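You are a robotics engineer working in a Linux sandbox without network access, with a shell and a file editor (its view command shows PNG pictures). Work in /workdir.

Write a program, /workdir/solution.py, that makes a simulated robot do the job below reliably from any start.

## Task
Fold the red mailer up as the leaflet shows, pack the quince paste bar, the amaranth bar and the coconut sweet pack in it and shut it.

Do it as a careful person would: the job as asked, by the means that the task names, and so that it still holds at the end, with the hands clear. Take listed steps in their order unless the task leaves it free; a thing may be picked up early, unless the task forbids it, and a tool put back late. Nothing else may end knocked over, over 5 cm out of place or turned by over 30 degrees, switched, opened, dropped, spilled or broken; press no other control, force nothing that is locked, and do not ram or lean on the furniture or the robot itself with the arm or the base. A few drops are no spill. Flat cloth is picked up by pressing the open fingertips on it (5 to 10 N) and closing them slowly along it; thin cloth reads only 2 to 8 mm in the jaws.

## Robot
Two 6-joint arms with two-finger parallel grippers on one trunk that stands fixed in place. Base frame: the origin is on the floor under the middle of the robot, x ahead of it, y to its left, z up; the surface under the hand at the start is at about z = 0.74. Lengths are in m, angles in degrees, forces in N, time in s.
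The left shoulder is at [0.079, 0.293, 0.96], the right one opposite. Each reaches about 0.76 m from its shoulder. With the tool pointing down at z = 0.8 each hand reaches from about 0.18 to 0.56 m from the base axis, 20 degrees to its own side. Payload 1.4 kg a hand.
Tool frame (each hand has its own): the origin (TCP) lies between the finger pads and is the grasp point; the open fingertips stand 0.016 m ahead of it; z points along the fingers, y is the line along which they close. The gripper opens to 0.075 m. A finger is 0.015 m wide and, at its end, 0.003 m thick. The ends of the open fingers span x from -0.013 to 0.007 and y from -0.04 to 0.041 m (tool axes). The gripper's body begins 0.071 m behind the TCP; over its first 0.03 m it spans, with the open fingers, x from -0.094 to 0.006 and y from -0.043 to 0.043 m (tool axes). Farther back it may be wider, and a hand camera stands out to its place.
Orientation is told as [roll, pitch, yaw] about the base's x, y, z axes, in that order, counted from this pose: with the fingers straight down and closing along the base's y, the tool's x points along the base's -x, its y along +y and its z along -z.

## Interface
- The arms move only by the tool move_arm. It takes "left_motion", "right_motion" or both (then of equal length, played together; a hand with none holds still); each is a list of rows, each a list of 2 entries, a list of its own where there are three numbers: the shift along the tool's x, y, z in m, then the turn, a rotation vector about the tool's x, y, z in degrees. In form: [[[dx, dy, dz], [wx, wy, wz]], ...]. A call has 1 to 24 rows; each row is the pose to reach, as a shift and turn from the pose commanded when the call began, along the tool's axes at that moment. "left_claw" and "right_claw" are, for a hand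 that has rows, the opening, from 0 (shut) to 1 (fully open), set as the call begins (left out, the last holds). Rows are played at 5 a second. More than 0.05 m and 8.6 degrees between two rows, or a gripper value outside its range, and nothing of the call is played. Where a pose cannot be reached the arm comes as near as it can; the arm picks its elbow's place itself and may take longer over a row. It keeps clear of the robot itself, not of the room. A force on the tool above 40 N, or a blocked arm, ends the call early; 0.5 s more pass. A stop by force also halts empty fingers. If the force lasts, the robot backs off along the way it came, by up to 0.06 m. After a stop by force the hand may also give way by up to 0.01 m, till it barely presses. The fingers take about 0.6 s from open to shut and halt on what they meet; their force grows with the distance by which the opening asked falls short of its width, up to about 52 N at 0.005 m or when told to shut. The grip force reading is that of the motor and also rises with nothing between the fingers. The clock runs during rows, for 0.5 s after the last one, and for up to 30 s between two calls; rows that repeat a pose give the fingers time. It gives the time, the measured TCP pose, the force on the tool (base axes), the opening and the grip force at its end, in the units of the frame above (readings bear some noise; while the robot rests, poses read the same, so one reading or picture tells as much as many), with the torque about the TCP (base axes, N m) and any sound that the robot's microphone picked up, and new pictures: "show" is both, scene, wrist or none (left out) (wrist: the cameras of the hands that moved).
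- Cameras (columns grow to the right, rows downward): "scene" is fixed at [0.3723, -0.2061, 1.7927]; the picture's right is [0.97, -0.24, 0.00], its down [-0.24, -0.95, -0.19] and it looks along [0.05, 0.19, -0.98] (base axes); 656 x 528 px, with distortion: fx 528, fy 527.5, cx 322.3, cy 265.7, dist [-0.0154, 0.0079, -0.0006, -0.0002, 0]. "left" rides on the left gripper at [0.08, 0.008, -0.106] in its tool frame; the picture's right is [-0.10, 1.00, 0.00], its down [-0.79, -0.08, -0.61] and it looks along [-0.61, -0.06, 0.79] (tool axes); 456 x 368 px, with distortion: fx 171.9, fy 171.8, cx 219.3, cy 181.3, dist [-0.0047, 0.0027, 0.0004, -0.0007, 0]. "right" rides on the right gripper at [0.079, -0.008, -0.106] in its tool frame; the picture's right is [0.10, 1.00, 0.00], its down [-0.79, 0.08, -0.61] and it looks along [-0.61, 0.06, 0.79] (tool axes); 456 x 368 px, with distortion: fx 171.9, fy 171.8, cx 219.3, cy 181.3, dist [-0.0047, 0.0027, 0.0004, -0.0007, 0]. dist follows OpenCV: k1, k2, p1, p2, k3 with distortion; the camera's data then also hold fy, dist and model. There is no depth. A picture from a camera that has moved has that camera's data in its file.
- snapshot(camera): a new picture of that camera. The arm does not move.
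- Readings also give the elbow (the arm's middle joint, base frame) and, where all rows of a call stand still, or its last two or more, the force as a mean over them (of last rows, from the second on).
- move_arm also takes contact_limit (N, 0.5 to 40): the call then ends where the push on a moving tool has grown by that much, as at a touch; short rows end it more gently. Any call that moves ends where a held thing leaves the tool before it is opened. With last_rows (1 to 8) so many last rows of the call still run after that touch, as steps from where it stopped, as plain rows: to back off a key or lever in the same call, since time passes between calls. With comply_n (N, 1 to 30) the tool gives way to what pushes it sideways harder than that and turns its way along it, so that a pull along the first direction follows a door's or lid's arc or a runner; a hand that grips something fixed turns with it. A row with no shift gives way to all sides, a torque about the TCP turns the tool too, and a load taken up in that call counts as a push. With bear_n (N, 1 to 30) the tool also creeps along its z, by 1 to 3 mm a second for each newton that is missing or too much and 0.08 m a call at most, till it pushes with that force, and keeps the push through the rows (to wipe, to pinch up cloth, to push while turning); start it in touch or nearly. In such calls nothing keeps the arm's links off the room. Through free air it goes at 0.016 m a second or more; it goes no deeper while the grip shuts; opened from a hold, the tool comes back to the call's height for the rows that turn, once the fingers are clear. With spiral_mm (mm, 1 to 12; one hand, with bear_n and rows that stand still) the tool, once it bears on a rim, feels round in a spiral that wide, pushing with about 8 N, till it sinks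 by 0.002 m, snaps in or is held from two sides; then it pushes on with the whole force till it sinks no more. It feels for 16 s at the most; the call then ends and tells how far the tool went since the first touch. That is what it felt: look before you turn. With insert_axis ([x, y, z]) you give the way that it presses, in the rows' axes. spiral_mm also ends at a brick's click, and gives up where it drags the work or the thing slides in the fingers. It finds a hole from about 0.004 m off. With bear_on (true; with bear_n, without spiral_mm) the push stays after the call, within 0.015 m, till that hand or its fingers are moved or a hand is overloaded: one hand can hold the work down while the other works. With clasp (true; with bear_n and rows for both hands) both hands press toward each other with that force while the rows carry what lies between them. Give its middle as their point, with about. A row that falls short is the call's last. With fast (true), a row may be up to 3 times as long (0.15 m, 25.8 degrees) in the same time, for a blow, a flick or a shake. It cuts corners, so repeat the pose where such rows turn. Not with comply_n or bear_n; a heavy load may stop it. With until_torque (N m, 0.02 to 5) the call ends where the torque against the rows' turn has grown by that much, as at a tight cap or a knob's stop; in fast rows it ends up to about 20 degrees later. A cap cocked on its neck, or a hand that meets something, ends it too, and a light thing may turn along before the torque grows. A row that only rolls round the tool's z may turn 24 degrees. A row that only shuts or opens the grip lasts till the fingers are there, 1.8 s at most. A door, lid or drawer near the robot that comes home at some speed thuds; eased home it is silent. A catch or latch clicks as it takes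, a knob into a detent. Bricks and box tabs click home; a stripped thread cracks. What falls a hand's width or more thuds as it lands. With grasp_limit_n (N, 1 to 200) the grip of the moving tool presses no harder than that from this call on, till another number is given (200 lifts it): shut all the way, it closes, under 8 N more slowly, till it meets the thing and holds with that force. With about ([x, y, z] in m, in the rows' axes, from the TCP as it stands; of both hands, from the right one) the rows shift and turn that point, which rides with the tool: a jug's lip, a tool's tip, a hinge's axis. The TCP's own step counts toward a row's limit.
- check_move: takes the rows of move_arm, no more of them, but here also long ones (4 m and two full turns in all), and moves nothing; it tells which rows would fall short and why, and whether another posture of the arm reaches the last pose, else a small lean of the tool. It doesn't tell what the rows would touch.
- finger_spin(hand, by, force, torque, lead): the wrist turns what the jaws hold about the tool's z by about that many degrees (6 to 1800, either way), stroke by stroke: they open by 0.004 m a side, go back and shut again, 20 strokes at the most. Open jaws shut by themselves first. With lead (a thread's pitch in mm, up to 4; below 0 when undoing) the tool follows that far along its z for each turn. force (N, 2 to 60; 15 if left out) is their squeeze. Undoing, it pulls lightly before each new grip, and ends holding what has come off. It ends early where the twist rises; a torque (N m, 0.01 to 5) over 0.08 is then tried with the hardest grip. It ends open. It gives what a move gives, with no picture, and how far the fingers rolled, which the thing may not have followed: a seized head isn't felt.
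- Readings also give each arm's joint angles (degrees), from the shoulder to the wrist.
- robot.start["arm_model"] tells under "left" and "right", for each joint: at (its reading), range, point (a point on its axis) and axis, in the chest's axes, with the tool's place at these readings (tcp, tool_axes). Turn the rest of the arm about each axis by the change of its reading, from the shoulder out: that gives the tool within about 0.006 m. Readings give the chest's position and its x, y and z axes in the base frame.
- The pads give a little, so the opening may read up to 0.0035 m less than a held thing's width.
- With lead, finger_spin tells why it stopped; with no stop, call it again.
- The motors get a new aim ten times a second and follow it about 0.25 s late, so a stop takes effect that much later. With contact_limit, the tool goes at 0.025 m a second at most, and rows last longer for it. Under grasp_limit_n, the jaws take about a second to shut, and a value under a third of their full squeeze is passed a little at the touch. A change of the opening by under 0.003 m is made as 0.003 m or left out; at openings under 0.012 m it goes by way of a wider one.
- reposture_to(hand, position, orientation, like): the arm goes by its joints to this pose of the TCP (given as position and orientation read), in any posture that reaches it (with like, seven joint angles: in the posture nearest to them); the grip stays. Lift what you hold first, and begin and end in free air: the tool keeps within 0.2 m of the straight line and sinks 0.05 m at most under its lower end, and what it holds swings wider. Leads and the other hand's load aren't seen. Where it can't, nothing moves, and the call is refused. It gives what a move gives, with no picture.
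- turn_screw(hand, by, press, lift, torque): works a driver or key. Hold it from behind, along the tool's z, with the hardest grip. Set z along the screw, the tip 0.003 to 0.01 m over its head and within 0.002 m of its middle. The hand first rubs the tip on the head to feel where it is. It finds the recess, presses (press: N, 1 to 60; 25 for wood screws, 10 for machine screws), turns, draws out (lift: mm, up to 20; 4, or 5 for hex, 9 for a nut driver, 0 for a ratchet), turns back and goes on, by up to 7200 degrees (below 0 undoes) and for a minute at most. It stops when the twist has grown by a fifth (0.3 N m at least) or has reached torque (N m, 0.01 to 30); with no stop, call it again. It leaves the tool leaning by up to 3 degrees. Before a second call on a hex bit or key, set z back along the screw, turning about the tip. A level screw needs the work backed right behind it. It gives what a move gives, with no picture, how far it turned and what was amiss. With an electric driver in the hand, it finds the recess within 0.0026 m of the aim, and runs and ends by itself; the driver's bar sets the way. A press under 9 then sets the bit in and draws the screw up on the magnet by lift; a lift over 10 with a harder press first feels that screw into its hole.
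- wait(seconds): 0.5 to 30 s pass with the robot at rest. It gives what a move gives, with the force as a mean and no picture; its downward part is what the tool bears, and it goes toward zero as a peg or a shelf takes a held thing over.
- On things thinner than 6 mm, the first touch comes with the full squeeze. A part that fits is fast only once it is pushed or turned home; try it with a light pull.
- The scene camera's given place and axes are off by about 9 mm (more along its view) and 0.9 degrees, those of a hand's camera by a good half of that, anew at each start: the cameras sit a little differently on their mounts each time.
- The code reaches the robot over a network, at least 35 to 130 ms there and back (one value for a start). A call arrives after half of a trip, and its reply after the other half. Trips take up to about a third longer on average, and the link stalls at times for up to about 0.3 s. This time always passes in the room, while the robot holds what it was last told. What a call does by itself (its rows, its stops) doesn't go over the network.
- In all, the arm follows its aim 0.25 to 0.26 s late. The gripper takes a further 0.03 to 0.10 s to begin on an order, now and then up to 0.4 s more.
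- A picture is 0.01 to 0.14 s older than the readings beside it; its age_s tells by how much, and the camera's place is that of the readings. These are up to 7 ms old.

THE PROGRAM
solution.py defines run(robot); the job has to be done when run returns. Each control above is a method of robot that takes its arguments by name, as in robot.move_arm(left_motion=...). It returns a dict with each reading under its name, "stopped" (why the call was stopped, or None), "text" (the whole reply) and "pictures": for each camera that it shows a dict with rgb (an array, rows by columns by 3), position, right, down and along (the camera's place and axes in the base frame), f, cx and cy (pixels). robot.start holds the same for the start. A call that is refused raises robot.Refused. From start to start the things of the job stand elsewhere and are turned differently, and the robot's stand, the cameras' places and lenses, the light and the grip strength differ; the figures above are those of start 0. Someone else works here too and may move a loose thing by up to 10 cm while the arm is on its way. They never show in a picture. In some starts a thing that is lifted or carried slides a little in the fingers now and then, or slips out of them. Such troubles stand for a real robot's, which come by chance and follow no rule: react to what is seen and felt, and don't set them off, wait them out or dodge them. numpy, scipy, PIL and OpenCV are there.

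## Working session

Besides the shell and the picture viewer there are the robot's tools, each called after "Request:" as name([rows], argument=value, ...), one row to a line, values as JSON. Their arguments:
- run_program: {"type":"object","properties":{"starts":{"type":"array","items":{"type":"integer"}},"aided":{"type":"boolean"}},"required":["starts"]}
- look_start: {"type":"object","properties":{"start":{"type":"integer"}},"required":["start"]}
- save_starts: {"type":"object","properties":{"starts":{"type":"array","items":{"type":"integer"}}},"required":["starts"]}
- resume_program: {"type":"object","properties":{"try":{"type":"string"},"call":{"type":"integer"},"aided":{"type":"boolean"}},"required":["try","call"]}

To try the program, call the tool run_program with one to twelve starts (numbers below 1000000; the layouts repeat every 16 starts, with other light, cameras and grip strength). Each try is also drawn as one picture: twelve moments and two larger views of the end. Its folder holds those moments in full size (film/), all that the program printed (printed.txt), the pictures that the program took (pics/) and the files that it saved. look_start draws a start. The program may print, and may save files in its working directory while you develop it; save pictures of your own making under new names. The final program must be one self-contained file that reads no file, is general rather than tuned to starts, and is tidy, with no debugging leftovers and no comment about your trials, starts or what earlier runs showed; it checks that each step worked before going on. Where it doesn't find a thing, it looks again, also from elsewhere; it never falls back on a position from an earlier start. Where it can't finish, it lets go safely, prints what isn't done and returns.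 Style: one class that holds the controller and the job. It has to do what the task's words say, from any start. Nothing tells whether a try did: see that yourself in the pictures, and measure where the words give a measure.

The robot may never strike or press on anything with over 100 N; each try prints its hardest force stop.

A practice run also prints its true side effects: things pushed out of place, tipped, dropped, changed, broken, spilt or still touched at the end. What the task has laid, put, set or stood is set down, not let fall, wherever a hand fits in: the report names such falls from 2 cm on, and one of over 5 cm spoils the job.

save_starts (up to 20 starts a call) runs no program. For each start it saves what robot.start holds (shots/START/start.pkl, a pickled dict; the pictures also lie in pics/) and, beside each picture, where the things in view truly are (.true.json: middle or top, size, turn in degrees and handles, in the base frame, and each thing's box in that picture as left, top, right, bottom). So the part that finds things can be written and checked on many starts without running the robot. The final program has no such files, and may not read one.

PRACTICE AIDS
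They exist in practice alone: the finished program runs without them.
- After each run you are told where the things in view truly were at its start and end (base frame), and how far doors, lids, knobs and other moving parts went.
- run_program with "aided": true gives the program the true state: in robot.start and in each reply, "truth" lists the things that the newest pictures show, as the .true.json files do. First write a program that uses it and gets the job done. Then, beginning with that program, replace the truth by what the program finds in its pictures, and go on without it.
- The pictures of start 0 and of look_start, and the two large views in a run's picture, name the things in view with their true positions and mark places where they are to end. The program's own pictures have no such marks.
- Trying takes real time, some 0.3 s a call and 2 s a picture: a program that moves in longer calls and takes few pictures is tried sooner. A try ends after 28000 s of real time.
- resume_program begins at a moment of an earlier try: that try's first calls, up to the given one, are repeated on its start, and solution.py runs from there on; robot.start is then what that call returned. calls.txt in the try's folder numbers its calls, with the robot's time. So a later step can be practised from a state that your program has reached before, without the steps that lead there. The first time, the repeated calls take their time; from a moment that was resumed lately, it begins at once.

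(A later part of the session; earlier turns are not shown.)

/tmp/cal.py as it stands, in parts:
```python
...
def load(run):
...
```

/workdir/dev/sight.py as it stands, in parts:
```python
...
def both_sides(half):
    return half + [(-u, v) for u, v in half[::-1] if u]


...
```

```bash
cd /workdir; cat dev/sight.py; cat dev/aid.py
```

```text
from core import *
from scipy.optimize import least_squares

CARD = 3.


def both_sides(half):
    return half + [(-u, v) for u, v in half[::-1] if u]


def make_panels():
    """The blank, in mm: u to the right, v toward the lid. name: (parent, point on the crease, its axis, outline)."""
    panels = {
        'base': (None, None, None, both_sides([(98.2, -59), (98.2, 59)])),
        'front': ('base', (0, -59), (-1, 0), both_sides([(0, -107.5), (5, -108.7), (9, -112), (10.3, -117), (94.8, -117), (94.8, -59)])),
        'back': ('base', (0, 59), (1, 0), both_sides([(94.8, 59), (94.8, 116.9)])),
        'lid': ('back', (0, 116.9), (1, 0), both_sides([(87, 116.9), (87, 231.6)])),
        'tuck': ('lid', (0, 231.6), (1, 0), both_sides([(83.5, 231.6), (83.5, 264.5), (82, 272), (77.6, 278.6), (71, 283), (63.5, 284.5)]))}
    ear = [(94.8, 62.5), (146, 62.5), (150, 67), (150, 99.5), (125, 113.5), (94.8, 115.3)]
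    for hand, s in SIDE.items():
        for name, parent, outline in (
                ('front ear', 'front', [(u, -v) for u, v in ear[:1] + ear[:0:-1]]),
                ('back ear', 'back', ear),
                ('outer', 'base', [(98.2, -60.5), (156.3, -60.5), (156.3, 60.5), (98.2, 60.5)]),
                ('top', hand + ' outer', [(156.3, -57), (163, -57), (163, 57), (156.3, 57)]),
                ('inner', hand + ' top', [(163, -56.7), (219.5, -53.5), (219.5, 53.5), (163, 56.7)]),
                ('wing', 'lid', [(87, 120), (97, 122), (110, 131), (122, 145), (132, 159), (137, 172), (137, 208), (87, 225)])):
            panels[f'{hand} {name}'] = (parent, (s * outline[0][0], 0), (0, -s), [(s * u, v) for u, v in outline][::s])
    return panels


PANELS = make_panels()
NAMES = list(PANELS)


def panel_frames(angles, box):
    """Where each panel's flat coordinates (u, v, 0 in the middle of the card) lie in the table frame."""
    frames = {'base': (box[0], box[1] + box[0] @ UP * CARD / 2)}
    for name, (parent, point, axis, _) in list(PANELS.items())[1:]:
        R, c, (Rp, tp) = spin(angles.get(name, 0.) * np.array([*axis, 0.])), np.array([*point, 0.]), frames[parent]
        frames[name] = (Rp @ R, tp + Rp @ (c - R @ c))
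    return frames


def survey_blank():
    """A map of the panels (two cells a mm), points along their edges, and which creases carry which panel."""
    chart, rims = np.full((840, 920), -1, np.int8), []
    for k, (_, _, _, outline) in enumerate(PANELS.values()):
        O = np.array(outline, float)
        chart[cv2.fillPoly(np.zeros(chart.shape, np.uint8), [np.int32((O + (230, 125)) * 2)], 1) > 0] = k
        for a, b in zip(O, np.roll(O, -1, 0)):
            length = np.linalg.norm(b - a)
            n, along = max(1, int(length / 6)), (b - a) / length
            rims += [(k, *(a + along * (1.5 + (i + .5) / n * (length - 3))), 0, *along, 0) for i in range(n) if length > 7]
    rims = np.array(rims)
    beyond = np.int32((rims[:, 1:3] + rims[:, [5, 4]] * (1, -1) + (230, 125)) * 2)
    carries = np.eye(len(NAMES), dtype=bool)
    for k, name in enumerate(NAMES[1:], 1):
        carries[:, k] |= carries[:, NAMES.index(PANELS[name][0])]
    return chart, rims[:, 0].astype(int), rims[:, 1:4], rims[:, 4:], chart[beyond[:, 1], beyond[:, 0]] < 0, carries


CHART, RIM_PANEL, RIM_POINT, RIM_ALONG, RIM_CUT, CARRIES = survey_blank()


def project(view, points):
    X = (points - view['t']) @ view['R']
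    z = np.maximum(X[..., 2], 5.)
    x, y = X[..., 0] / z, X[..., 1] / z
    k1, k2, p1, p2, _ = view['dist']
    r2 = np.minimum(x * x + y * y, 4)
    gain = 1 + k1 * r2 + k2 * r2 * r2
    return np.stack([view['f'] * (x * gain + 2 * p1 * x * y + p2 * (r2 + 2 * x * x)) + view['cx'],
                     view['fy'] * (y * gain + p1 * (r2 + 2 * y * y) + 2 * p2 * x * y) + view['cy']], -1)


def sample(image, pixels):
    pixels = np.clip(pixels, -99, 9999).astype(np.float32)
    return cv2.remap(image, pixels[..., 0], pixels[..., 1], cv2.INTER_LINEAR)


def is_card(rgb):
    r, g, b = np.moveaxis(rgb, -1, 0)
    return (g < .5 * r) & (g - b < .2 * (r - b)) & (r > 25)


def is_wood(rgb):
    r, g, b = np.moveaxis(rgb, -1, 0)
    return (g > .57 * r) & (g < .88 * r) & (g - b > .16 * r) & (b > .22 * r) & (r > 25)


def unit(vectors):
    return vectors / (np.linalg.norm(vectors, axis=-1, keepdims=True) + 1e-9)


def make_view(picture, R, t):
    image = cv2.GaussianBlur(picture['rgb'].astype(np.float32), (0, 0), .6)
    view = {key: picture[key] for key in ('f', 'fy', 'cx', 'cy', 'dist')}
    return dict(view, image=image, R=R, t=t, vote=is_card(image).astype(np.float32) - is_wood(image))


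def told_pose(picture):
    U, _, V = np.linalg.svd(np.array([picture['right'], picture['down'], picture['along']]).T)
    return U @ V, np.array(picture['position']) * 1000 - TABLE * UP


def first_hit(frames, eye, points):
    """The first panel on the sight line through each point (-1: none), and how far along it lies (1: at the point)."""
    which, depth = np.full(len(points), -1), np.full(len(points), np.inf)
    for k, (R, t) in enumerate(frames.values()):
        o, d = (eye - t) @ R, (points - eye) @ R
        s = -o[2] / (d[:, 2] + 1e-9)
        cell = np.clip((o[:2] + d[:, :2] * s[:, None] + (230, 125)) * 2, 0, (919, 839)).astype(int)
        hit = (CHART[cell[:, 1], cell[:, 0]] == k) & (s > 0) & (s < depth)
        which[hit], depth[hit] = k, s[hit]
    return which, depth


def match_edges(view, frames, reach):
    """Seeks the mailer's edges within `reach` pixels of where the model has them.
    Gives the points, their panels, the directions searched and the offsets found (nan: no such edge there)."""
    Rs, ts = (np.array(x)[RIM_PANEL] for x in zip(*frames.values()))
    P, along = np.einsum('nij,nj->ni', Rs, RIM_POINT) + ts, np.einsum('nij,nj->ni', Rs, RIM_ALONG)
    ray = P - view['t']
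    far = np.linalg.norm(ray, axis=1)
    out = unit(np.cross(ray, along))
    out *= np.sign((out * np.cross(along, Rs[:, :, 2])).sum(1))[:, None]
    rim = P + Rs[:, :, 2] * np.sign((out * Rs[:, :, 2]).sum(1))[:, None] * CARD / 2
    aside = out * (1 + 2.5 * far / view['f'])[:, None]
    inner, inner_depth = first_hit(frames, view['t'], P - aside)
    outer, outer_depth = first_hit(frames, view['t'], rim + aside)
    seen = (inner >= 0) & ((1 - inner_depth) * far < 6) & (ray @ view['R'][:, 2] > .45 * far) & (far > 60)
    skyline = outer < 0
    seen &= skyline | (RIM_CUT & (inner == RIM_PANEL) & ((outer_depth - 1) * far > 12))
    P, along, out, skyline, panel = np.where(skyline[:, None], rim, P)[seen], along[seen], out[seen], skyline[seen], RIM_PANEL[seen]
    if not len(P):
        return P, panel, P[:, :2], P[:, 0], skyline
    at = project(view, P)
    normal = unit(project(view, P + along) - at)[:, ::-1] * (1, -1)
    normal *= np.sign((normal * (project(view, P + out) - at)).sum(1))[:, None]
    steps = np.arange(-reach - 3, reach + 3.1, .5)
    rgb = sample(view['image'], at[:, None] + normal[:, None] * steps[:, None])
    card, wood, i = is_card(rgb), is_wood(rgb), np.arange(6, len(steps) - 6)
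    tint = rgb[..., 1] - .53 * rgb[..., 0]
    crossing = (tint[:, i] < 0) & (tint[:, i + 1] >= 0) & card[:, i - 5] & wood[:, i + 4] & wood[:, i + 6]
    change = np.abs(np.diff(np.log(rgb[..., :2] + 8), axis=1)).sum(2)
    change = cv2.GaussianBlur(change, (9, 1), 2)
    ridge = (change[:, i] > .035) & (change[:, i] >= change[:, i - 1]) & (change[:, i] > change[:, i + 1]) & card[:, i - 6] & card[:, i + 6]
    offsets = steps[i] + np.where(skyline[:, None], .5 * tint[:, i] / (tint[:, i] - tint[:, i + 1] - 1e-6), .25)
    cost = np.where(np.where(skyline[:, None], crossing, ridge), np.abs(offsets), np.inf)
    best = cost.argmin(1)
    offset = np.where(np.isfinite(cost.min(1)), offsets[np.arange(len(P)), best], np.nan)
    clear = (card | wood)[:, len(steps) // 2 + np.array([-6, 6])].all(1) | np.isfinite(offset)
    return P[clear], panel[clear], normal[clear], offset[clear], skyline[clear]


def pixel_rates(view, P, normal):
    """How the points' pictures move along the normals, per mm of their own movement."""
    at = project(view, P)
    return np.stack([((project(view, P + d * .1) - at) * normal).sum(1) * 10 for d in np.eye(3)], 1)


def twist_rates(rates, P, centre):
    return np.hstack([rates, np.radians(np.cross(P - centre, rates))])


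def fit_model(views, angles, box, box_slack, angle_slack, view_slack, reaches=(12, 9, 6, 4, 3, 2.5, 2.5)):
    """Fits the box's pose, the creases named in angle_slack and the cameras' poses to the pictures.
    A slack is how far (mm, degrees) a figure is likely to be off. The views are moved in place."""
    angles, creases = dict(angles), list(angle_slack)
    slack = np.maximum(np.concatenate([box_slack, [angle_slack[c] for c in creases], *view_slack]), 1e-3)
    total, first_view = np.zeros(len(slack)), 6 + len(creases)
    for reach in reaches:
        frames = panel_frames(angles, box)
        H, g, found = np.diag(slack ** -2.), -total / slack ** 2, []
        for n, view in enumerate(views):
            P, panel, normal, offset, skyline = match_edges(view, frames, reach)
            found.append(np.c_[panel, np.abs(offset) < 1.5])
            good = np.isfinite(offset)
            P, panel, offset, rates = P[good], panel[good], offset[good], pixel_rates(view, P[good], normal[good])
            J = np.zeros((len(P), len(slack)))
            J[:, :6] = twist_rates(rates, P, box[1])
            J[:, first_view + 6 * n:first_view + 6 * n + 6] = -twist_rates(rates, P, view['t'])
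            for k, name in enumerate(creases, 6):
                (R, t), (_, point, axis, _) = frames[name], PANELS[name]
                J[:, k] = CARRIES[NAMES.index(name), panel] * (twist_rates(rates, P, R @ [*point, 0] + t)[:, 3:] @ R @ [*axis, 0])
            weight = np.where(skyline[good], 1., .3) / (1 + (offset / max(.7, reach / 4)) ** 2)
            H += J.T @ (J * weight[:, None])
            g += J.T @ (weight * offset)
        step = np.linalg.solve(H, g)
        total += step
        box = (spin(step[3:6]) @ box[0], box[1] + step[:3])
        for name, change in zip(creases, step[6:]):
            angles[name] = angles.get(name, 0.) + change
        for view, change in zip(views, step[first_view:].reshape(-1, 6)):
            view['R'], view['t'] = spin(change[3:]) @ view['R'], view['t'] + change[:3]
    return {'angles': angles, 'box': box, 'found': np.vstack(found), 'spread': np.linalg.inv(H)}


def silhouette(view, frames, scale=.5):
    mask = np.zeros(np.int32(np.array(view['vote'].shape) * scale), np.uint8)
    for name, (R, t) in frames.items():
        corners = np.array(PANELS[name][3]) @ R.T[:2] + t
        if ((corners - view['t']) @ view['R'][:, 2]).min() > 10:
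            cv2.fillPoly(mask, [np.int32(np.clip((project(view, corners) + .5) * scale - .5, -3e3, 3e3) * 16)], 1, shift=4)
    return mask


def overlap(view, frames):
    """Card pixels less table pixels within the model's outline."""
    mask = silhouette(view, frames)
    if 'small' not in view:
        view['small'] = cv2.resize(view['vote'], mask.shape[::-1], interpolation=cv2.INTER_AREA)
    return view['small'][mask > 0].sum()


def top_view(view, image, height=0., cell=4.):
    """The picture laid on a level plane: rows along x from 0, columns along y from -700."""
    x, y = np.meshgrid(np.arange(0, 900, cell), np.arange(-700, 700, cell), indexing='ij')
    points = np.stack([x, y, np.full(x.shape, height)], -1)
    return sample(image, np.where(((points - view['t']) @ view['R'][:, 2] > 5)[..., None], project(view, points), -99))


def find_blank(views):
    """The flat blank's pose, by laying its outline on the pictures every way; and the share of it that is seen."""
    votes, best = np.clip(sum(top_view(v, v['vote']) for v in views), -1, 1), (-np.inf,)
    votes = np.pad(votes, 75)
    for yaw in range(0, 360, 4):
        stamp = np.zeros((151, 151), np.uint8)
        for _, _, _, outline in PANELS.values():
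            cv2.fillPoly(stamp, [np.int32((np.array(outline) @ rot('z', yaw)[:2, :2].T / 4 + 75)[:, ::-1] * 16)], 1, shift=4)
        stamp = 2. * stamp - cv2.dilate(stamp, np.ones((9, 9)))
        _, score, _, (j, i) = cv2.minMaxLoc(cv2.matchTemplate(votes, np.float32(stamp), cv2.TM_CCORR))
        if score > best[0]:
            best = score, (rot('z', yaw), np.array([4. * i, 4. * j - 700, 0])), score / np.abs(stamp).sum()
    return best[1:]


def aim_view(view, frames):
    """Turns a camera, whose direction may be some degrees off, till the model covers the card in its picture."""
    for step in (6, 3, 3, 1.5):
        turns = [view['R'] @ spin(step * (np.array(k) - (2, 2, 1))) for k in np.ndindex(5, 5, 3)]
        overlap(view, frames)
        view['R'] = max(turns, key=lambda R: overlap(dict(view, R=R), frames))
"""dev helper: truth-based box pose, logging"""
from core import *
import geo,pickle
from bot2 import SHORT,DQ
from bot3 import PIV
np.set_printoptions(precision=1,suppress=True,linewidth=200)
class Aid:
    truth=None
    def note(s,r):
        if s.truth is None: s.truth={};s.calls=-1;s.ims=[];s.log=[]
        s.calls+=1
        s.now={t['name'].replace('red mailer ',''):t for t in r.get('truth') or []};s.truth.update(s.now)
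        for l in r['text'].split('\n'):
            if not l.startswith(('left_','right_','chest','t:','taken','left joints','right joints','stops so')) and l.strip(): print('    >',l[:170])
        return super().note(r)
    def A(s): return {SHORT[n]:t['now'] for n,t in s.truth.items() if n in SHORT}
    def true_box(s):
        A=s.A();T=geo.frames(A);X=[];Y=[]
        for n,t in s.now.items():
            if SHORT.get(n) in PIV:
                k=SHORT[n];R,tt=T[geo.PAN[k][0]];X.append(R@[*PIV[k],1.5]+tt);Y.append(t['pivot'])
            elif n=='red mailer': X.append([0,0,1.5]);Y.append(t['centre'])
        if len(X)<4: return s.box
        X=np.array(X);Y=np.array(Y)*1000-[0,0,739.7]
        U,_,V=np.linalg.svd((Y-Y.mean(0)).T@(X-X.mean(0)));R=U@np.diag([1,1,np.linalg.det(U@V)])@V
        return R,Y.mean(0)-R@X.mean(0)
    def relocate(s):
        R,t=s.true_box();s.box=(rot('z',math.degrees(math.atan2(R[1,0],R[0,0]))),t*[1,1,0])
    def boxtxt(s):
        R,t=s.true_box();return f"box {t[0]:.0f},{t[1]:.0f} yaw {math.degrees(math.atan2(R[1,0],R[0,0])):.1f}"
    def angles(s,keys=None):
        o=' '.join(f"{k}={a:.0f}" for k,a in sorted(s.A().items()) if (k in keys if keys else abs(a)>0.9))
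        t,R=s.local(*s.true_box()[::-1]);w=unspin(R)
        return o+f" |{t[0]:.0f},{t[1]:.0f},{t[2]:.0f} r{w[0]:.0f},{w[1]:.0f},{w[2]:.0f}"
    def show(s,h,tag='',keys=None):
        p,R=s.local(*s.where(h));a=s.local(*s.aim(h))[0];F=s.box[0].T@s.force(h)
        print(f"#{s.calls} {tag} {h[0]}({p[0]:.0f},{p[1]:.0f},{p[2]:.0f}) e({p[0]-a[0]:.0f},{p[1]-a[1]:.0f},{p[2]-a[2]:.0f}) F({F[0]:.0f},{F[1]:.0f},{F[2]:.0f}) o{s.opening(h):.0f} {s.angles(keys)}")
    def frame(s,txt='',**k):
        hs=[(h,*s.local(*s.where(h)),s.opening(h)) for h in HANDS];t,R=s.local(*s.true_box()[::-1])
        s.ims.append(geo.view(s.A(),hs,box=(R,t),txt=txt,**k));geo.sheet(s.ims,'views.png',3)
    def snap(s,c='scene'):
        p=s.note(s.robot.snapshot(camera=c))['pictures'][c]
        s.log.append(dict(cam=c,pic=p,read={k:v for k,v in s.state.items() if k not in('pictures','truth','arm_model')},truth=dict(s.truth),box=s.true_box(),A=s.A()))
        pickle.dump(s.log,open('log.pkl','wb'));return p
class Dev(Aid,Core):
    def __init__(s,robot,n=12):
        Core.__init__(s,robot);s.offset=DQ[n];s.snap();s.relocate()
from sight import *
LONGN={'F':'front','B':'back','L':'lid','T':'tuck'}
for h in HANDS:
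    for k,n in (('fe','front ear'),('be','back ear'),('o','outer'),('t','top'),('i','inner'),('w','wing')): LONGN[h[0]+k]=h+' '+n
def longA(A): return {LONGN[k]:a for k,a in A.items()}
def draw(view,frames,sc=2,reach=3):
    im=cv2.resize(np.clip(view['image']*1.3,0,255).astype(np.uint8)[...,::-1],None,fx=sc,fy=sc,interpolation=cv2.INTER_CUBIC)
    P,panel,n,off,sky=match_edges(view,frames,reach)
    for a,o,k in zip(project(view,P),off,sky): cv2.circle(im,tuple(np.clip((a+.5)*sc-.5,-9e3,9e3).round().astype(int)),1,((0,255,0) if k else (255,255,0)) if abs(o)<1.5 else (255,0,255),-1)
    return im
```

```bash
cd /workdir; cat dev/geo.py; cat solution.py; cat /tmp/cal.py /tmp/c2.py /tmp/c3.py; cat dev/bot2.py | head -30
```

```text
"""Articulated mailer + gripper models, clearance and a painter's viewer (box frame, mm)."""
import numpy as np,cv2
from k2 import *
def _sym(h): return h+[(-u,v) for u,v in h[::-1] if u]
# name: (parent, point on hinge, axis, outline)
PAN={'base':(None,None,None,_sym([(98.2,-59),(98.2,59)])),
 'F':('base',(0,-59),(-1,0),_sym([(0,-107.5),(5,-108.7),(9,-112),(10.3,-117),(96,-117),(96,-59)])),
 'B':('base',(0,59),(1,0),_sym([(96,59),(96,116.9)])),
 'L':('B',(0,116.9),(1,0),_sym([(88.3,116.9),(88.3,231.6)])),
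 'T':('L',(0,231.6),(1,0),_sym([(83.5,231.6),(83.5,264.5),(82,272),(77.6,278.6),(71,283),(63.5,284.5)]))}
for k,s in (('r',1),('l',-1)):
    m=lambda P:[(s*u,v) for u,v in P][::s]
    ear=[(94.8,62.5),(146,62.5),(150,67),(150,99.5),(125,113.5),(94.8,115.3)]
    PAN[k+'fe']=('F',(s*94.8,0),(0,-s),m([(u,-v) for u,v in ear][::-1]))
    PAN[k+'be']=('B',(s*94.8,0),(0,-s),m(ear))
    PAN[k+'o']=('base',(s*98.2,0),(0,-s),m([(98.2,-60.5),(156.3,-60.5),(156.3,60.5),(98.2,60.5)]))
    PAN[k+'t']=(k+'o',(s*156.3,0),(0,-s),m([(156.3,-57),(163,-57),(163,57),(156.3,57)]))
    PAN[k+'i']=(k+'t',(s*163,0),(0,-s),m([(163,-56.7),(219.5,-53.5),(219.5,53.5),(163,56.7)]))
    PAN[k+'w']=('L',(s*87,0),(0,-s),m([(87,120),(97,122),(110,131),(122,145),(132,159),(137,172),(137,208),(87,225)]))
def frames(A):
    T={'base':(np.eye(3),np.zeros(3))}
    for n,(par,pt,ax,_) in PAN.items():
        if par:
            R=cv2.Rodrigues(np.radians(A.get(n,0.))*np.array([*ax,0.]))[0];c=np.array([*pt,1.5]);Rp,tp=T[par]
            T[n]=(Rp@R,tp+Rp@(c-R@c))
    return T
def pt(A,n,u,v,z=1.5):
    R,t=frames(A)[n];return R@[u,v,z]+t
def hand_pts(h,op):
    """surface points in the tool frame, origin at the fingertips' middle; op: opening in mm"""
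    P=[];L=[]
    for s in (1,-1):
        for d in np.r_[0:30:3,30:88:6]:
            th=np.interp(d,[0,25,45,68,87],[3,7,16,28,28]);x0=max(-94,np.interp(d,[0,69],[-6,-94]))
            for x in np.linspace(x0,7,max(2,int((7-x0)/6))):
                for y in (op/2,min(op/2+th,max(48,op/2+3))): P.append((x,s*y,-d));L.append('fin%+d'%s)
    for d in (87,100,117,140):
        for x in np.linspace(-94,6,11):
            for y in np.linspace(-48,48,11):
                if d==87 or abs(y)>47 or x<-93 or x>5: P.append((x,y,-d));L.append('body')
    for d in range(150,230,15):
        for a in np.arange(0,6.28,.4): P.append((-44+35*np.cos(a),35*np.sin(a),-d));L.append('wrist')
    c=np.array([80,8 if h=='left' else -8,-122.])
    for d in np.array(np.meshgrid(*[[-13,0,13]]*3)).reshape(3,-1).T: P.append(c+d);L.append('cam')
    for k in np.linspace(0,1,9): P.append(c*k+(1-k)*np.array([0,0,-140]));L.append('cam')
    return np.array(P,float),np.array(L)
def clear(A,h,p,R,op,other=None):
    """least distance of the hand from each panel and the table"""
    P,L=hand_pts(h,op);W=P@R.T+p;out={}
    i=W[:,2].argmin();out['table']=(W[i,2],L[i])
    for n,(Rn,tn) in frames(A).items():
        Q=(W-tn)@Rn;O=np.array(PAN[n][3],float);a=O;b=np.roll(O,-1,0);e=b-a
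        w=Q[:,None,:2]-a;t=np.clip((w*e).sum(2)/(e*e).sum(1),0,1);d=np.linalg.norm(w-t[...,None]*e,axis=2).min(1)
        ins=(((a[:,1]>Q[:,1:2])!=(b[:,1]>Q[:,1:2]))&(w[...,0]<e[:,0]*w[...,1]/(e[:,1]+1e-9))).sum(1)%2==1
        D=np.hypot(np.where(ins,0,d),Q[:,2]-1.5)-1.5;i=D.argmin();out[n]=(D[i],L[i])
    if other is not None:
        P2,L2=hand_pts(other[0],other[3]);W2=P2@other[2].T+other[1]
        from scipy.spatial import cKDTree
        d,j=cKDTree(W2).query(W);i=d.argmin();out['hand']=(d[i],L[i]+'/'+L2[j[i]])
    return out
def near(A,h,p,R,op,other=None,lim=12):
    return ' '.join(f"{k}:{d:.0f}({l})" for k,(d,l) in clear(A,h,np.array(p,float),R,op,other).items() if d<(lim if k!='hand' else 60))
def hand_faces(h,op):
    from scipy.spatial import ConvexHull
    P,L=hand_pts(h,op);F=[]
    for l in ('fin+1','fin-1','body','wrist','cam'):
        Q=P[L==l]
        if l=='cam': Q=Q[:27]
        F+=[Q[s] for s in ConvexHull(Q,qhull_options='Qt').simplices]
    return F
def view(A,hands,az=-60,el=25,size=(420,340),sc=.85,c=(0,20,90),box=None,txt=''):
    """orthographic z-buffered view; hands: (h,p,R,op)"""
    d=-(Rz(az)@Ry(-el)@[1,0,0]);r=Rz(az)@[0,1,0];dn=np.cross(d,r);M=np.array([r,dn,d])
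    im=np.full((size[1],size[0],3),235,np.uint8);zb=np.full(im.shape[:2],1e9);yy,xx=np.mgrid[:size[1],:size[0]]
    def draw(W,col,edge):
        X=(W-c)@M.T*sc+[size[0]/2,size[1]/2,0];n=sum(np.cross(X[i]-X[0],X[i+1]-X[0]) for i in range(1,len(X)-1));n=n/(np.linalg.norm(n)+1e-9)
        m=np.zeros(im.shape[:2],np.uint8);q=[(X[:,:2]*16).astype(np.int32)];cv2.fillPoly(m,q,1,shift=4)
        if edge: cv2.polylines(m,q,True,2,1,shift=4)
        z=np.clip(X[0,2]-(n[0]*(xx-X[0,0])+n[1]*(yy-X[0,1]))/(n[2] if abs(n[2])>1e-3 else 1e-3),X[:,2].min(),X[:,2].max());k=(m>0)&(z<zb)
        im[k]=np.array(col)*(.55+.45*abs(n@[.3,.5,.81]));im[k&(m==2)]=0;zb[k]=z[k]
    draw(np.array([[-300,-170,-.5],[300,-170,-.5],[300,330,-.5],[-300,330,-.5]]),(170,210,235),1)
    Rb,tb=box or (np.eye(3),np.zeros(3))
    for n,(R,t) in frames(A).items():
        O=np.array(PAN[n][3],float);draw((np.c_[O,O[:,0]*0+1.5]@R.T+t)@Rb.T+tb,(70,70,240),1)
    for h,p,R,op in hands:
        for f in hand_faces(h,op): draw(f@R.T+p,(150,200,120) if h=='left' else (220,160,120),0)
    cv2.putText(im,txt,(4,14),0,.45,(0,0,0),1)
    return im
def sheet(ims,fn,cols=3):
    ims=ims+[ims[0]*0]*(-len(ims)%cols)
    cv2.imwrite(fn,np.vstack([np.hstack(ims[i:i+cols]) for i in range(0,len(ims),cols)]))
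import sys,time
sys.path.insert(0,'/workdir/dev')
from aid import *
class D(Aid,Core): pass
def run(robot):
    b=D(robot);b.park('left','right');b.snap();b.relocate();fr=panel_frames({},b.box)
    rng=np.random.default_rng(1);O=OUT=np.array([f[0]@p+f[1] for f,p in zip([list(fr.values())[k] for k in RIM_PANEL[RIM_CUT]],RIM_POINT[RIM_CUT])])
    for h in HANDS:
        L=[]
        while len(L)<26:
            p=np.array([rng.uniform(260,480),-SIDE[h]*rng.uniform(-60,280),rng.uniform(85,190)]);R=tool(rng.uniform(0,360),rng.uniform(0,55),rng.uniform(0,360))
            q,room=b.joints(h,(p,R))
            if room<10 or (geo.hand_pts(h,75)[0]@R.T+p)[:,2].min()<75 or (geo.hand_pts(h,75)[0]@R.T+p)[:,0].min()<190 or (geo.hand_pts(h,75)[0]@R.T+p)[:,0].max()>560: continue
            X=(O-p-R@[80,0,-122])@R@np.array([[0,1,0],[-.79,0,-.61],[-.61,0,.79]]).T
            if ((X[:,2]>0)&(abs(X[:,0])<1.25*X[:,2])&(X[:,1]>-X[:,2])&(X[:,1]<.1*X[:,2])).mean()>.42: L.append((p,R,q))
        q=inverse(h,*b.sent[h])[0]
        while L:
            p,R,q=L.pop(int(np.argmin([abs(x[2]-q).max() for x in L])))
            b.swing({h:(p,R)},hold=2);b.snap(h)
        b.park(h)
import sys,pickle,json,time,os;sys.path.insert(0,'/workdir/dev')
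from aid import *
np.set_printoptions(precision=2)
def load(run):
    L=pickle.load(open(f'runs/{run}/log.pkl','rb'));R,t=L[0]['box'];box=(rot('z',math.degrees(math.atan2(R[1,0],R[0,0]))),t*[1,1,0]);fr=panel_frames({},box);D={h:[] for h in HANDS}
    for l in L[1:]:
        h=l['cam'];p=l['pic'];Rt,tt=told_pose(p);w=make_view(p,Rt,tt);aim_view(w,fr)
        fit_model([w],{},box,[0]*6,{},[[25,25,25,5,5,5]],(20,15,12,9,6,4,3,2.5))
        f=fit_model([w],{},box,[0]*6,{},[[25,25,25,5,5,5]],(3,2.5,2.5))
        c=Core.__new__(Core);c.state=l['read'];pr,Rr=c.reading(h)
        D[h].append(dict(q=inverse(h,pr,Rr)[0],R=w['R'],t=w['t'],S=f['spread'][6:,6:],mR=Rr.T@Rt,mt=Rr.T@(tt-pr),n=f['found'][:,1].sum(),N=len(f['found']),ja=np.array(l['read'][h+'_joint angles'])[[0,1,3,4,5,6]]))
    return D
if not os.path.exists('/tmp/cal.pkl'): pickle.dump({r:load('018_start'+r) for r in ('12','2','19')},open('/tmp/cal.pkl','wb'))
ALL=pickle.load(open('/tmp/cal.pkl','rb'))
def jac(h,q):
    p,R=forward(h,q);J=[]
    for d in np.eye(6)*.01:
        p2,R2=forward(h,q+d);J.append(np.r_[p2-p,unspin(R2@R.T)]*100)
    return np.array(J).T
def torque(h,q):
    def U(q):
        p,R=forward(h,q);c=p+R@[-44,0,-130];W=p-R@[44,0,182.3]
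        e=264*np.cos(np.radians(q[1]));f=e+(rot('y',q[1]+q[2]-90)@[245,0,60])[2]
        return (.9*c[2]+.5*W[2]+.5*f+.9*(e+f)/2+.5*e+1.2*e/2)*9.81e-3
    return np.array([(U(q-d)-U(q))/np.radians(.01) for d in np.eye(6)*.01])
def model(h,d,x,mode):
    q=d['q']+x[:6]
    if 'g' in mode: q=q+x[12:18]*d['tq']
    if 's' in mode: q=q+x[18:24]*np.tanh(d['tq']/.15)
    if 'k' in mode: q=q+x[24:30]*(d['q']-[30,40,80,45,90,0])/57
    if 'b' in mode: q=q+x[30:36]*d['dir']
    p,R=forward(h,q);return R@spin(x[9:12])@d['mR'],p+R@(d['mt']+x[6:9]),p,R
def fit(h,D,mode,play=.3):
    def res(x):
        o=[x/np.r_[[4]*6,[4]*3,[.5]*3,[1]*24]]
        for d in D:
            R,t,_,_=model(h,d,x,mode);o.append(d['W']@np.r_[d['t']-t,unspin(d['R']@R.T)])
        return np.concatenate(o)
    return least_squares(res,np.zeros(36),loss='soft_l1').x
if __name__=='__main__':
  for r,DD in ALL.items():
    for h,D in DD.items():
        for i,d in enumerate(D):
            d['tq']=torque(h,d['q']);d['dir']=np.sign(d['q']-D[i-1]['q']) if i else np.zeros(6);J=jac(h,d['q']);p,R=forward(h,d['q']);arm=R@d['mt'];J[:3]+=np.cross(np.radians(J[3:].T),arm).T
            d['W']=np.linalg.inv(np.linalg.cholesky(d['S']*.5+J@J.T*.2**2+np.diag([.3]*3+[.01]*3)))
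        print(r,h,'min n',min(d['n'] for d in D),'frac',min(d['n']/d['N'] for d in D).round(2),'sig',np.median([np.sqrt(np.diag(d['S']))*.5 for d in D],0))
        for mode in ('','g','gs','gk','gb','gskb'):
            x=fit(h,D,mode);E=[]
            for d in D:
                R,t,p,Rp=model(h,d,x,mode);dR=d['R']@R.T;g=p*[1,1,0];E.append(np.r_[d['t']+dR@(p-t)-p,unspin(dR)])
            print(f'  {mode:5}',np.std(E,0),x[:12] if mode in('','g') else '',*[x[12+6*i:18+6*i] for i,m in enumerate('gskb') if m==mode[-1:] ])
import sys;sys.path.insert(0,'/tmp')
from cal import *
np.set_printoptions(precision=1)
for r,h in (('2','left'),('12','left')):
    D=ALL[r][h]
    for i,d in enumerate(D):
        d['tq']=torque(h,d['q']);d['dir']=np.sign(d['q']-D[i-1]['q']) if i else np.zeros(6);J=jac(h,d['q']);p,R=forward(h,d['q']);arm=R@d['mt'];J[:3]+=np.cross(np.radians(J[3:].T),arm).T
        d['W']=np.linalg.inv(np.linalg.cholesky(d['S']*.5+J@J.T*.2**2+np.diag([.3]*3+[.01]*3)))
    x=fit(h,D,'g')
    for i,d in enumerate(D):
        R,t,p,Rp=model(h,d,x,'g');dR=d['R']@R.T;e=np.r_[d['t']+dR@(p-t)-p,unspin(dR)]
        print(i,d['q'].round().astype(int),'n',d['n'],'sig %.1f'%np.sqrt(np.trace(d['S'][:3,:3])/4),'e',e,'dq',np.linalg.solve(jac(h,d['q']),e))
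import sys,pickle,os;sys.path.insert(0,'/workdir/dev')
from aid import *
import sight
np.set_printoptions(precision=2)
ALL=pickle.load(open('/tmp/cal.pkl','rb'))
# segment id of each point
segs=[]
for n,(_,_,_,O) in PANELS.items():
    O=np.array(O,float)
    for a,b in zip(O,np.roll(O,-1,0)):
        if np.linalg.norm(b-a)>7 and (a+b)[0]>-1e-6: segs.append((n,a,b))
def segof(P):
    P=np.c_[abs(P[:,0]),P[:,1]];D=[]
    for n,a,b in segs:
        e=b-a;t=np.clip((P-a)@e/(e@e),0,1);D.append(np.linalg.norm(P-a-t[:,None]*e,axis=1))
    return np.argmin(D,0)
NS=len(segs);cams=[];H=None;N=NS+6*6+2;H=np.zeros((N,N));g=np.zeros(N);ci=0;cnt=np.zeros(NS);rs=[]
for r,DD in ALL.items():
    L=pickle.load(open(f'runs/018_start{r}/log.pkl','rb'));R,t=L[0]['box'];box=(rot('z',math.degrees(math.atan2(R[1,0],R[0,0]))),t*[1,1,0]);fr=panel_frames({},box)
    for h,D in DD.items():
        for l,d in zip([l for l in L if l['cam']==h],D):
            if d['n']<30: continue
            v=make_view(l['pic'],d['R'],d['t']);P,panel,n,off,sky=match_edges(v,fr,2.5);k=np.abs(off)<1.5;P,panel,n,off=P[k],panel[k],n[k],off[k]
            rates=pixel_rates(v,P,n);Jc=-twist_rates(rates,P,v['t']);J=np.zeros((len(P),N));Q=(P-box[1])@box[0];s=segof(Q);np.add.at(cnt,s,1)
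            J[np.arange(len(P)),s]=np.linalg.norm(rates[:,:2],axis=1)
            x=(project(v,P)-[v['cx'],v['cy']]);o=NS+6*ci
            J[:,o]=(x*n).sum(1)/100;J[:,o+1:o+3]=n;J[:,o+3]=(x*n).sum(1)*(x*x).sum(1)/172**2/100;J[:,o+4]=1
            J[:,-1]=rates[:,2]*(P[:,2]>1.5);J[:,-2]=rates[:,2]*(P[:,2]<1.5)*0+(P[:,2]<1.5)*np.linalg.norm(rates[:,:2],axis=1)*abs(rates[:,2])/np.linalg.norm(rates,axis=1)
            M=np.eye(len(P))-Jc@np.linalg.pinv(Jc);H+=J.T@M@J;g+=J.T@M@off;rs.append((M@J,M@off))
        ci+=1
H+=np.diag(np.r_[[.1]*NS,[.05]*36,.05,.05]);x=np.linalg.solve(H,g);sd=np.sqrt(np.diag(np.linalg.inv(H)))*.3
print('rms',np.concatenate([b for a,b in rs]).std(),np.concatenate([b-a@x for a,b in rs]).std())
for i,(n,a,b) in enumerate(segs):
    if cnt[i]>10: print(n,a,b,int(cnt[i]),'%.2f +-%.2f'%(x[i],sd[i]))
print(x[NS:-2].reshape(6,6)[:,:5]);print(sd[NS:NS+5],x[-2:],sd[-2:])
import numpy as np,pickle,time
from kin import rpy2R,R2rpy,rv,rm,IDX
from k2 import *
from vis import *
np.set_printoptions(precision=1,suppress=True,linewidth=200)
H=('left','right');SG={'left':-1,'right':1}
TIP=np.array([0,0,.016])
DQ={12:{'left':np.array([2.1,-1.6,3.5,-6.8,1.4,-2.1]),'right':np.array([-0.1,2.,-3.4,4.2,2.,-2.7])}}
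def tool(yaw=0,tilt=0,to=0):
    """box axes. yaw: direction of tool +x (camera side), 0=+u. tilt: fingers lean to point toward azimuth `to`."""
    return Rz(to)@Ry(-tilt)@Rz(-to)@Rz(yaw+180)@R0
def mir(s,p,R): return (np.array(p,float),R) if s>0 else (np.array(p)*[-1.,1,1],np.diag([-1.,1,1])@R@MI)
SHORT={'front wall':'F','back wall':'B','lid':'L','tuck flap':'T'}
for a in ('left','right'):
    for n,k in (('front ear','fe'),('back ear','be'),('outer wall','o'),('wall top','t'),('inner wall','i'),('lid wing','w')): SHORT[a+' '+n]=a[0]+k
class Bot:
    def __init__(s,robot,dq,box):
        s.r=robot;s.last=robot.start;s.log=[];s.dq=dq;s.truth={};s.n=0;s.now={}
        s.setbox(*box)
        s.take(robot.start)
        s.cmd={h:s.pose(h) for h in H};s.aim={h:s.where(h) for h in H}
    def setbox(s,x,y,yaw): s.Rb=Rz(yaw);s.tb=np.array([x,y,.74])
    def take(s,r):
        if 'left_position' in r: s.last=r
        s.now={t['name'].replace('red mailer ',''):t for t in r.get('truth') or []};s.truth.update(s.now)
        if r.get('stopped'): print('STOPPED',r['stopped'][:110])
        for l in r['text'].split('\n'):
            if not l.startswith(('left_','right_','chest','t:','taken','left joints','right joints','stopped')): print('    >',l[:200])
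        return r
    def pose(s,h): return np.array(s.last[h+'_position']),rpy2R(s.last[h+'_orientation'])
```

View /workdir/start0/pics/000_scene.png

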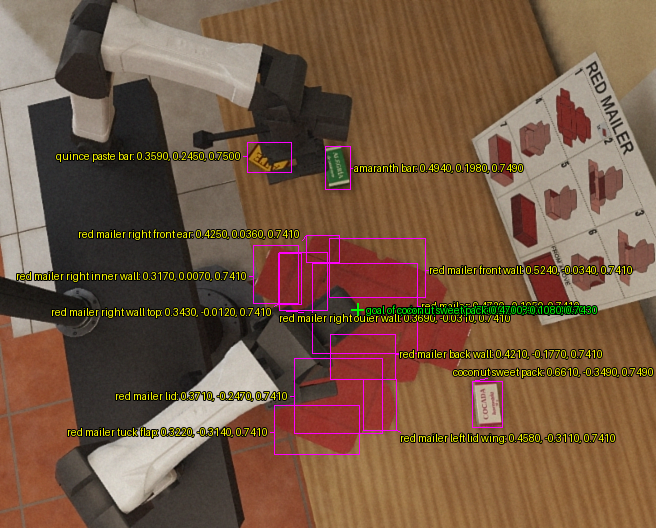

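```bash
cd /workdir; python3 /tmp/c3.py; python3 - <<'E'
import pickle,cv2,numpy as np
L=pickle.load(open('runs/018_start2/log.pkl','rb'))
ims=[cv2.resize(L[i]['pic']['rgb'][130:368,130:320,::-1],None,fx=2,fy=2,interpolation=cv2.INTER_CUBIC) for i in (3,10,30,40)]
cv2.imwrite('/tmp/a.png',np.hstack(ims))
E
```

```text
rms 0.32788413744898987 0.21175815241973164
front [  10.3 -117. ] [  94.8 -117. ] 2061 0.08 +-0.35
lid [ 87.  116.9] [ 87.  231.6] 27 1.38 +-0.17
tuck [ 83.5 231.6] [ 83.5 264.5] 496 -0.51 +-0.12
tuck [ 83.5 264.5] [ 82. 272.] 73 -1.56 +-0.17
tuck [ 82. 272.] [ 77.6 278.6] 43 -1.88 +-0.26
tuck [ 77.6 278.6] [ 71. 283.] 21 -1.69 +-0.34
tuck [ 63.5 284.5] [-63.5 284.5] 74 -0.16 +-0.36
right front ear [  94.8 -115.3] [ 125.  -113.5] 775 -0.38 +-0.35
right front ear [ 125.  -113.5] [150.  -99.5] 603 -0.62 +-0.36
right front ear [150.  -99.5] [150. -67.] 697 0.11 +-0.19
right back ear [150.  67.] [150.   99.5] 651 0.08 +-0.18
right back ear [150.   99.5] [125.  113.5] 350 0.34 +-0.24
right back ear [125.  113.5] [ 94.8 115.3] 405 0.55 +-0.26
right outer [ 98.2 -60.5] [156.3 -60.5] 110 -0.09 +-0.30
right outer [156.3 -60.5] [156.3  60.5] 29 1.22 +-0.21
right outer [156.3  60.5] [98.2 60.5] 107 0.70 +-0.26
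right top [156.3  57. ] [156.3 -57. ] 12 1.48 +-0.24
right inner [163.  -56.7] [219.5 -53.5] 1571 -0.62 +-0.31
right inner [219.5 -53.5] [219.5  53.5] 1131 0.06 +-0.27
right inner [219.5  53.5] [163.   56.7] 1097 0.51 +-0.26
right wing [ 97. 122.] [110. 131.] 294 0.50 +-0.22
right wing [110. 131.] [122. 145.] 544 0.46 +-0.18
right wing [122. 145.] [132. 159.] 345 -0.17 +-0.17
right wing [132. 159.] [137. 172.] 293 -0.33 +-0.15
right wing [137. 172.] [137. 208.] 652 -0.76 +-0.17
right wing [137. 208.] [ 87. 225.] 218 0.70 +-0.31
[[-0.18 -0.67 -0.7  -0.04 -0.3 ]
 [-0.14 -0.45 -0.71 -0.02 -0.23]
 [ 0.07 -0.51  0.14 -0.21 -0.23]
 [-0.28 -0.35 -0.54 -0.18 -0.12]
 [-0.1  -0.64 -0.21 -0.09 -0.59]
 [ 0.17 -0.54  0.04  0.17 -0.63]]
[0.11 0.09 0.18 0.05 0.04] [-0.16 -1.21] [0.24 0.21]
```

View /tmp/a.png

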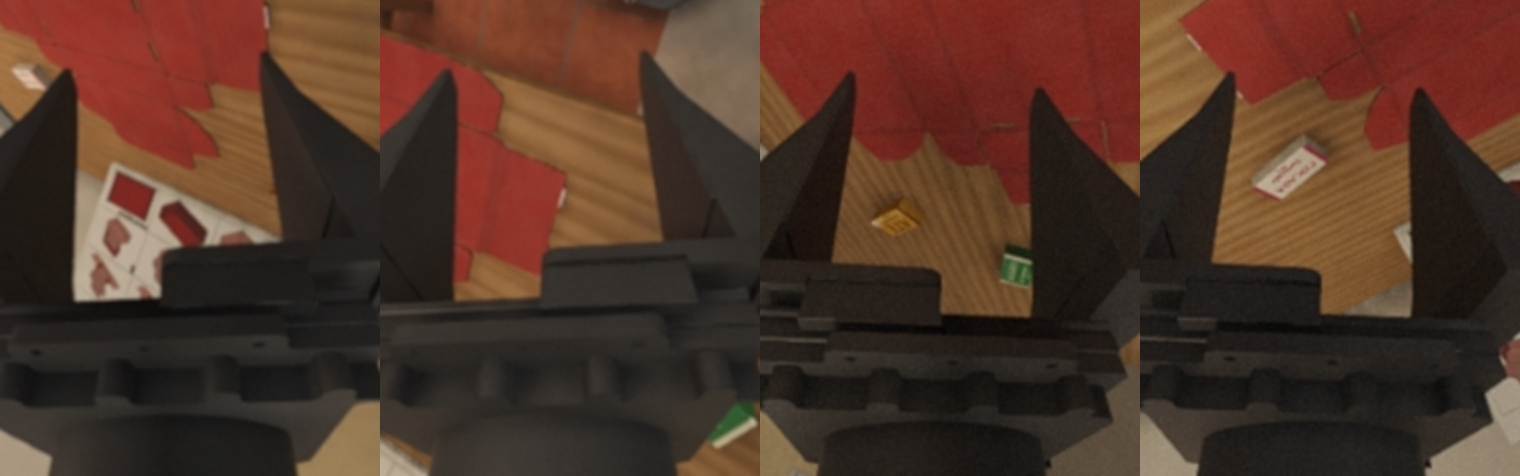

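```bash
cd /workdir; python3 - <<'E'
import re
s=open('dev/sight.py').read()
s=s.replace("both_sides([(83.5, 231.6), (83.5, 264.5), (82, 272), (77.6, 278.6), (71, 283), (63.5, 284.5)])","both_sides([(83, 231.6), (83, 264), (77, 277), (63.5, 284)])")
s=s.replace("[(87, 120), (97, 122), (110, 131), (122, 145), (132, 159), (137, 172), (137, 208), (87, 225)]","[(87, 120), (97, 121), (110, 129.8), (122.3, 144.2), (132, 158.7), (136.3, 172), (136.3, 208), (87, 225)]")
s=s.replace("""    view = {key: picture[key] for key in ('f', 'fy', 'cx', 'cy', 'dist')}
    return dict(view, image=image,""","""    view = {'f': picture['f'], 'fy': picture['fy'], 'cx': picture['cx'] - .5, 'cy': picture['cy'] - .5, 'dist': picture['dist']}
    return dict(view, image=image,""")
s=s.replace(".5 * tint[:, i] / (tint[:, i] - tint[:, i + 1] - 1e-6), .25)",".3 + .5 * tint[:, i] / (tint[:, i] - tint[:, i + 1] - 1e-6), .25)")
open('dev/sight.py','w').write(s)
E
rm /tmp/cal.pkl; python3 /tmp/cal.py | cut -c1-230; python3 /tmp/c3.py | tail -9
```

```text
12 left min n 30 frac 0.9 sig [1.04 1.13 0.83 0.23 0.24 0.07]
        [2.55 4.14 2.8  0.73 0.6  0.26] [ 2.13 -2.55  3.92 -6.23  1.65 -1.9  -6.69 -1.86  2.65  0.06 -0.14  0.08]
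  g     [2.28 4.29 1.26 0.77 0.66 0.26] [ 2.19 -5.1   3.86 -5.86  1.72 -1.87 -7.04 -1.37  4.72  0.09 -0.15  0.06] [-0.    0.24 -0.01  0.14  0.42  0.  ]
  gs    [2.29 4.27 1.27 0.78 0.65 0.26]  [-0.   -0.2   0.18  0.17  0.05  0.  ]
  gk    [2.68 3.34 1.23 0.73 0.63 0.26]  [ 0.91  0.74  1.01 -0.24 -0.09 -0.02]
  gb    [2.41 3.87 1.48 0.8  0.63 0.28]  [ 0.17  0.18  0.26  0.08 -0.18 -0.07]
  gskb  [2.68 3.17 1.39 0.76 0.59 0.3 ]  [-0.05  0.12  0.16  0.06 -0.23 -0.15]
12 right min n 15 frac 0.88 sig [0.82 1.09 0.86 0.22 0.2  0.06]
        [1.99 2.17 2.28 0.28 0.44 0.15] [ 0.19  2.39 -3.43  4.07  1.78 -2.64  1.52  1.14  5.28 -0.16 -0.24 -0.08]
  g     [1.55 2.19 1.   0.27 0.45 0.14] [ 0.19  3.47 -2.95  4.    1.71 -2.65  1.68  1.13  5.64 -0.13 -0.26 -0.08] [-0.   -0.11 -0.1   0.53  0.64  0.  ]
  gs    [1.73 2.13 1.32 0.28 0.36 0.14]  [-0.    0.16 -0.09  0.57  0.12  0.  ]
  gk    [1.34 1.41 0.98 0.26 0.45 0.28]  [-0.76 -0.88  0.58  0.32 -0.33  0.09]
  gb    [1.51 2.17 0.97 0.24 0.46 0.15]  [-0.02 -0.03  0.04 -0.02 -0.14  0.05]
  gskb  [1.39 1.39 1.14 0.25 0.39 0.26]  [ 0.01 -0.05  0.04  0.   -0.09  0.05]
2 left min n 31 frac 0.84 sig [1.02 1.4  1.32 0.33 0.22 0.11]
        [1.28 1.57 2.65 0.47 0.39 0.19] [ 0.16 -0.2   0.64 -0.59  0.93  0.03 -6.22  4.28  3.77  0.05  0.57 -0.1 ]
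  g     [1.14 1.54 2.57 0.44 0.38 0.19] [ 0.18 -0.94 -0.43 -0.53  1.    0.05 -6.37  4.46  4.78  0.08  0.54 -0.1 ] [-0.    0.06  0.18  0.4   0.19  0.  ]
  gs    [1.1  1.55 2.56 0.44 0.37 0.19]  [-0.   -0.05 -0.01  0.1   0.05  0.  ]
  gk    [1.15 1.52 2.56 0.44 0.37 0.18]  [ 0.04 -0.04  0.1   0.22 -0.05 -0.02]
  gb    [1.14 1.51 2.59 0.44 0.38 0.18]  [ 0.01 -0.02 -0.01 -0.02  0.03 -0.01]
  gskb  [1.12 1.5  2.56 0.45 0.36 0.18]  [ 0.01 -0.03 -0.02 -0.05  0.04 -0.01]
2 right min n 16 frac 0.76 sig [0.91 1.28 0.74 0.23 0.23 0.07]
        [1.5  2.15 1.74 0.26 0.49 0.19] [-0.67  1.26 -1.44  2.3  -0.41  1.25  2.01 -2.74  3.9   0.29  0.55  0.11]
  g     [1.04 2.21 1.38 0.27 0.45 0.19] [-0.67  1.6  -2.29  2.23 -0.4   1.26  2.01 -2.7   4.18  0.26  0.57  0.11] [-0.   -0.04  0.15  0.52 -0.39  0.  ]
  gs    [1.02 2.13 1.43 0.28 0.44 0.19]  [-0.    0.09 -0.11  0.25 -0.13  0.  ]
  gk    [1.01 1.92 1.3  0.28 0.46 0.24]  [-0.38 -0.33  0.17 -0.04  0.12 -0.05]
  gb    [1.06 2.19 1.36 0.27 0.45 0.19]  [ 0.01 -0.06 -0.03 -0.01 -0.01  0.07]
  gskb  [0.9  1.71 1.24 0.26 0.46 0.24]  [ 0.05 -0.07 -0.05  0.09 -0.01  0.11]
19 left min n 39 frac 0.88 sig [1.05 1.41 1.39 0.32 0.22 0.08]
        [1.93 3.72 2.7  0.61 0.63 0.21] [ 1.03 -2.15  3.07 -4.59  0.49 -0.27 -4.46 -5.23  2.59  0.07  0.39  0.12]
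  g     [1.54 3.8  1.64 0.76 0.61 0.19] [ 1.08 -4.17  2.02 -4.37  0.49 -0.2  -4.51 -4.51  4.22  0.11  0.45  0.11] [ 0.    0.18  0.2  -0.28  1.35  0.  ]
  gs    [1.52 3.82 1.64 0.77 0.61 0.19]  [ 0.   -0.18  0.11  0.13  0.13  0.  ]
  gk    [1.76 3.09 1.6  0.76 0.59 0.24]  [ 0.8   0.32  0.33  0.23 -0.41 -0.06]
  gb    [1.55 3.29 1.62 0.79 0.62 0.21]  [ 0.17 -0.09 -0.06  0.09 -0.1  -0.06]
  gskb  [1.74 2.85 1.61 0.79 0.6  0.25]  [ 0.08 -0.12 -0.13  0.1  -0.09 -0.  ]
19 right min n 2 frac 0.09 sig [1.14 1.19 1.17 0.23 0.25 0.09]
        [7.15 1.58 2.68 1.87 1.23 2.96] [  0.67  -0.61   1.01  -1.44   0.6   -4.82 -12.29   1.49  -3.39   0.31  -0.35  -0.1 ]
  g     [7.18 1.62 2.54 1.89 1.23 2.95] [  0.65  -1.39   1.08  -1.31   0.57  -4.83 -12.25   1.61  -2.36   0.32  -0.34  -0.1 ] [-0.    0.07 -0.03  0.35  0.5   0.  ]
  gs    [7.17 1.61 2.52 1.89 1.23 2.95]  [ 0.   -0.08  0.06 -0.06  0.24  0.  ]
  gk    [7.16 1.69 2.47 1.9  1.22 2.95]  [ 0.29  0.32  0.45 -0.15 -0.23 -0.02]
  gb    [7.11 1.64 2.53 1.89 1.23 2.93]  [ 0.06 -0.05  0.01 -0.01 -0.04  0.02]
  gskb  [7.2  1.67 2.49 1.89 1.19 2.94]  [ 0.03 -0.07 -0.04 -0.02 -0.04  0.05]
right wing [136.3 172. ] [136.3 208. ] 656 -0.53 +-0.17
right wing [136.3 208. ] [ 87. 225.] 219 -0.26 +-0.33
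[[-0.08 -0.16 -0.11 -0.02 -0.01]
 [-0.11  0.1  -0.18 -0.01  0.06]
 [-0.05 -0.09  0.43 -0.18  0.05]
 [-0.29  0.15 -0.06 -0.19  0.17]
 [-0.19 -0.12  0.17 -0.1  -0.31]
 [ 0.18 -0.07  0.44  0.17 -0.34]]
[0.11 0.09 0.17 0.05 0.04] [-0.07 -1.26] [0.24 0.21]
```

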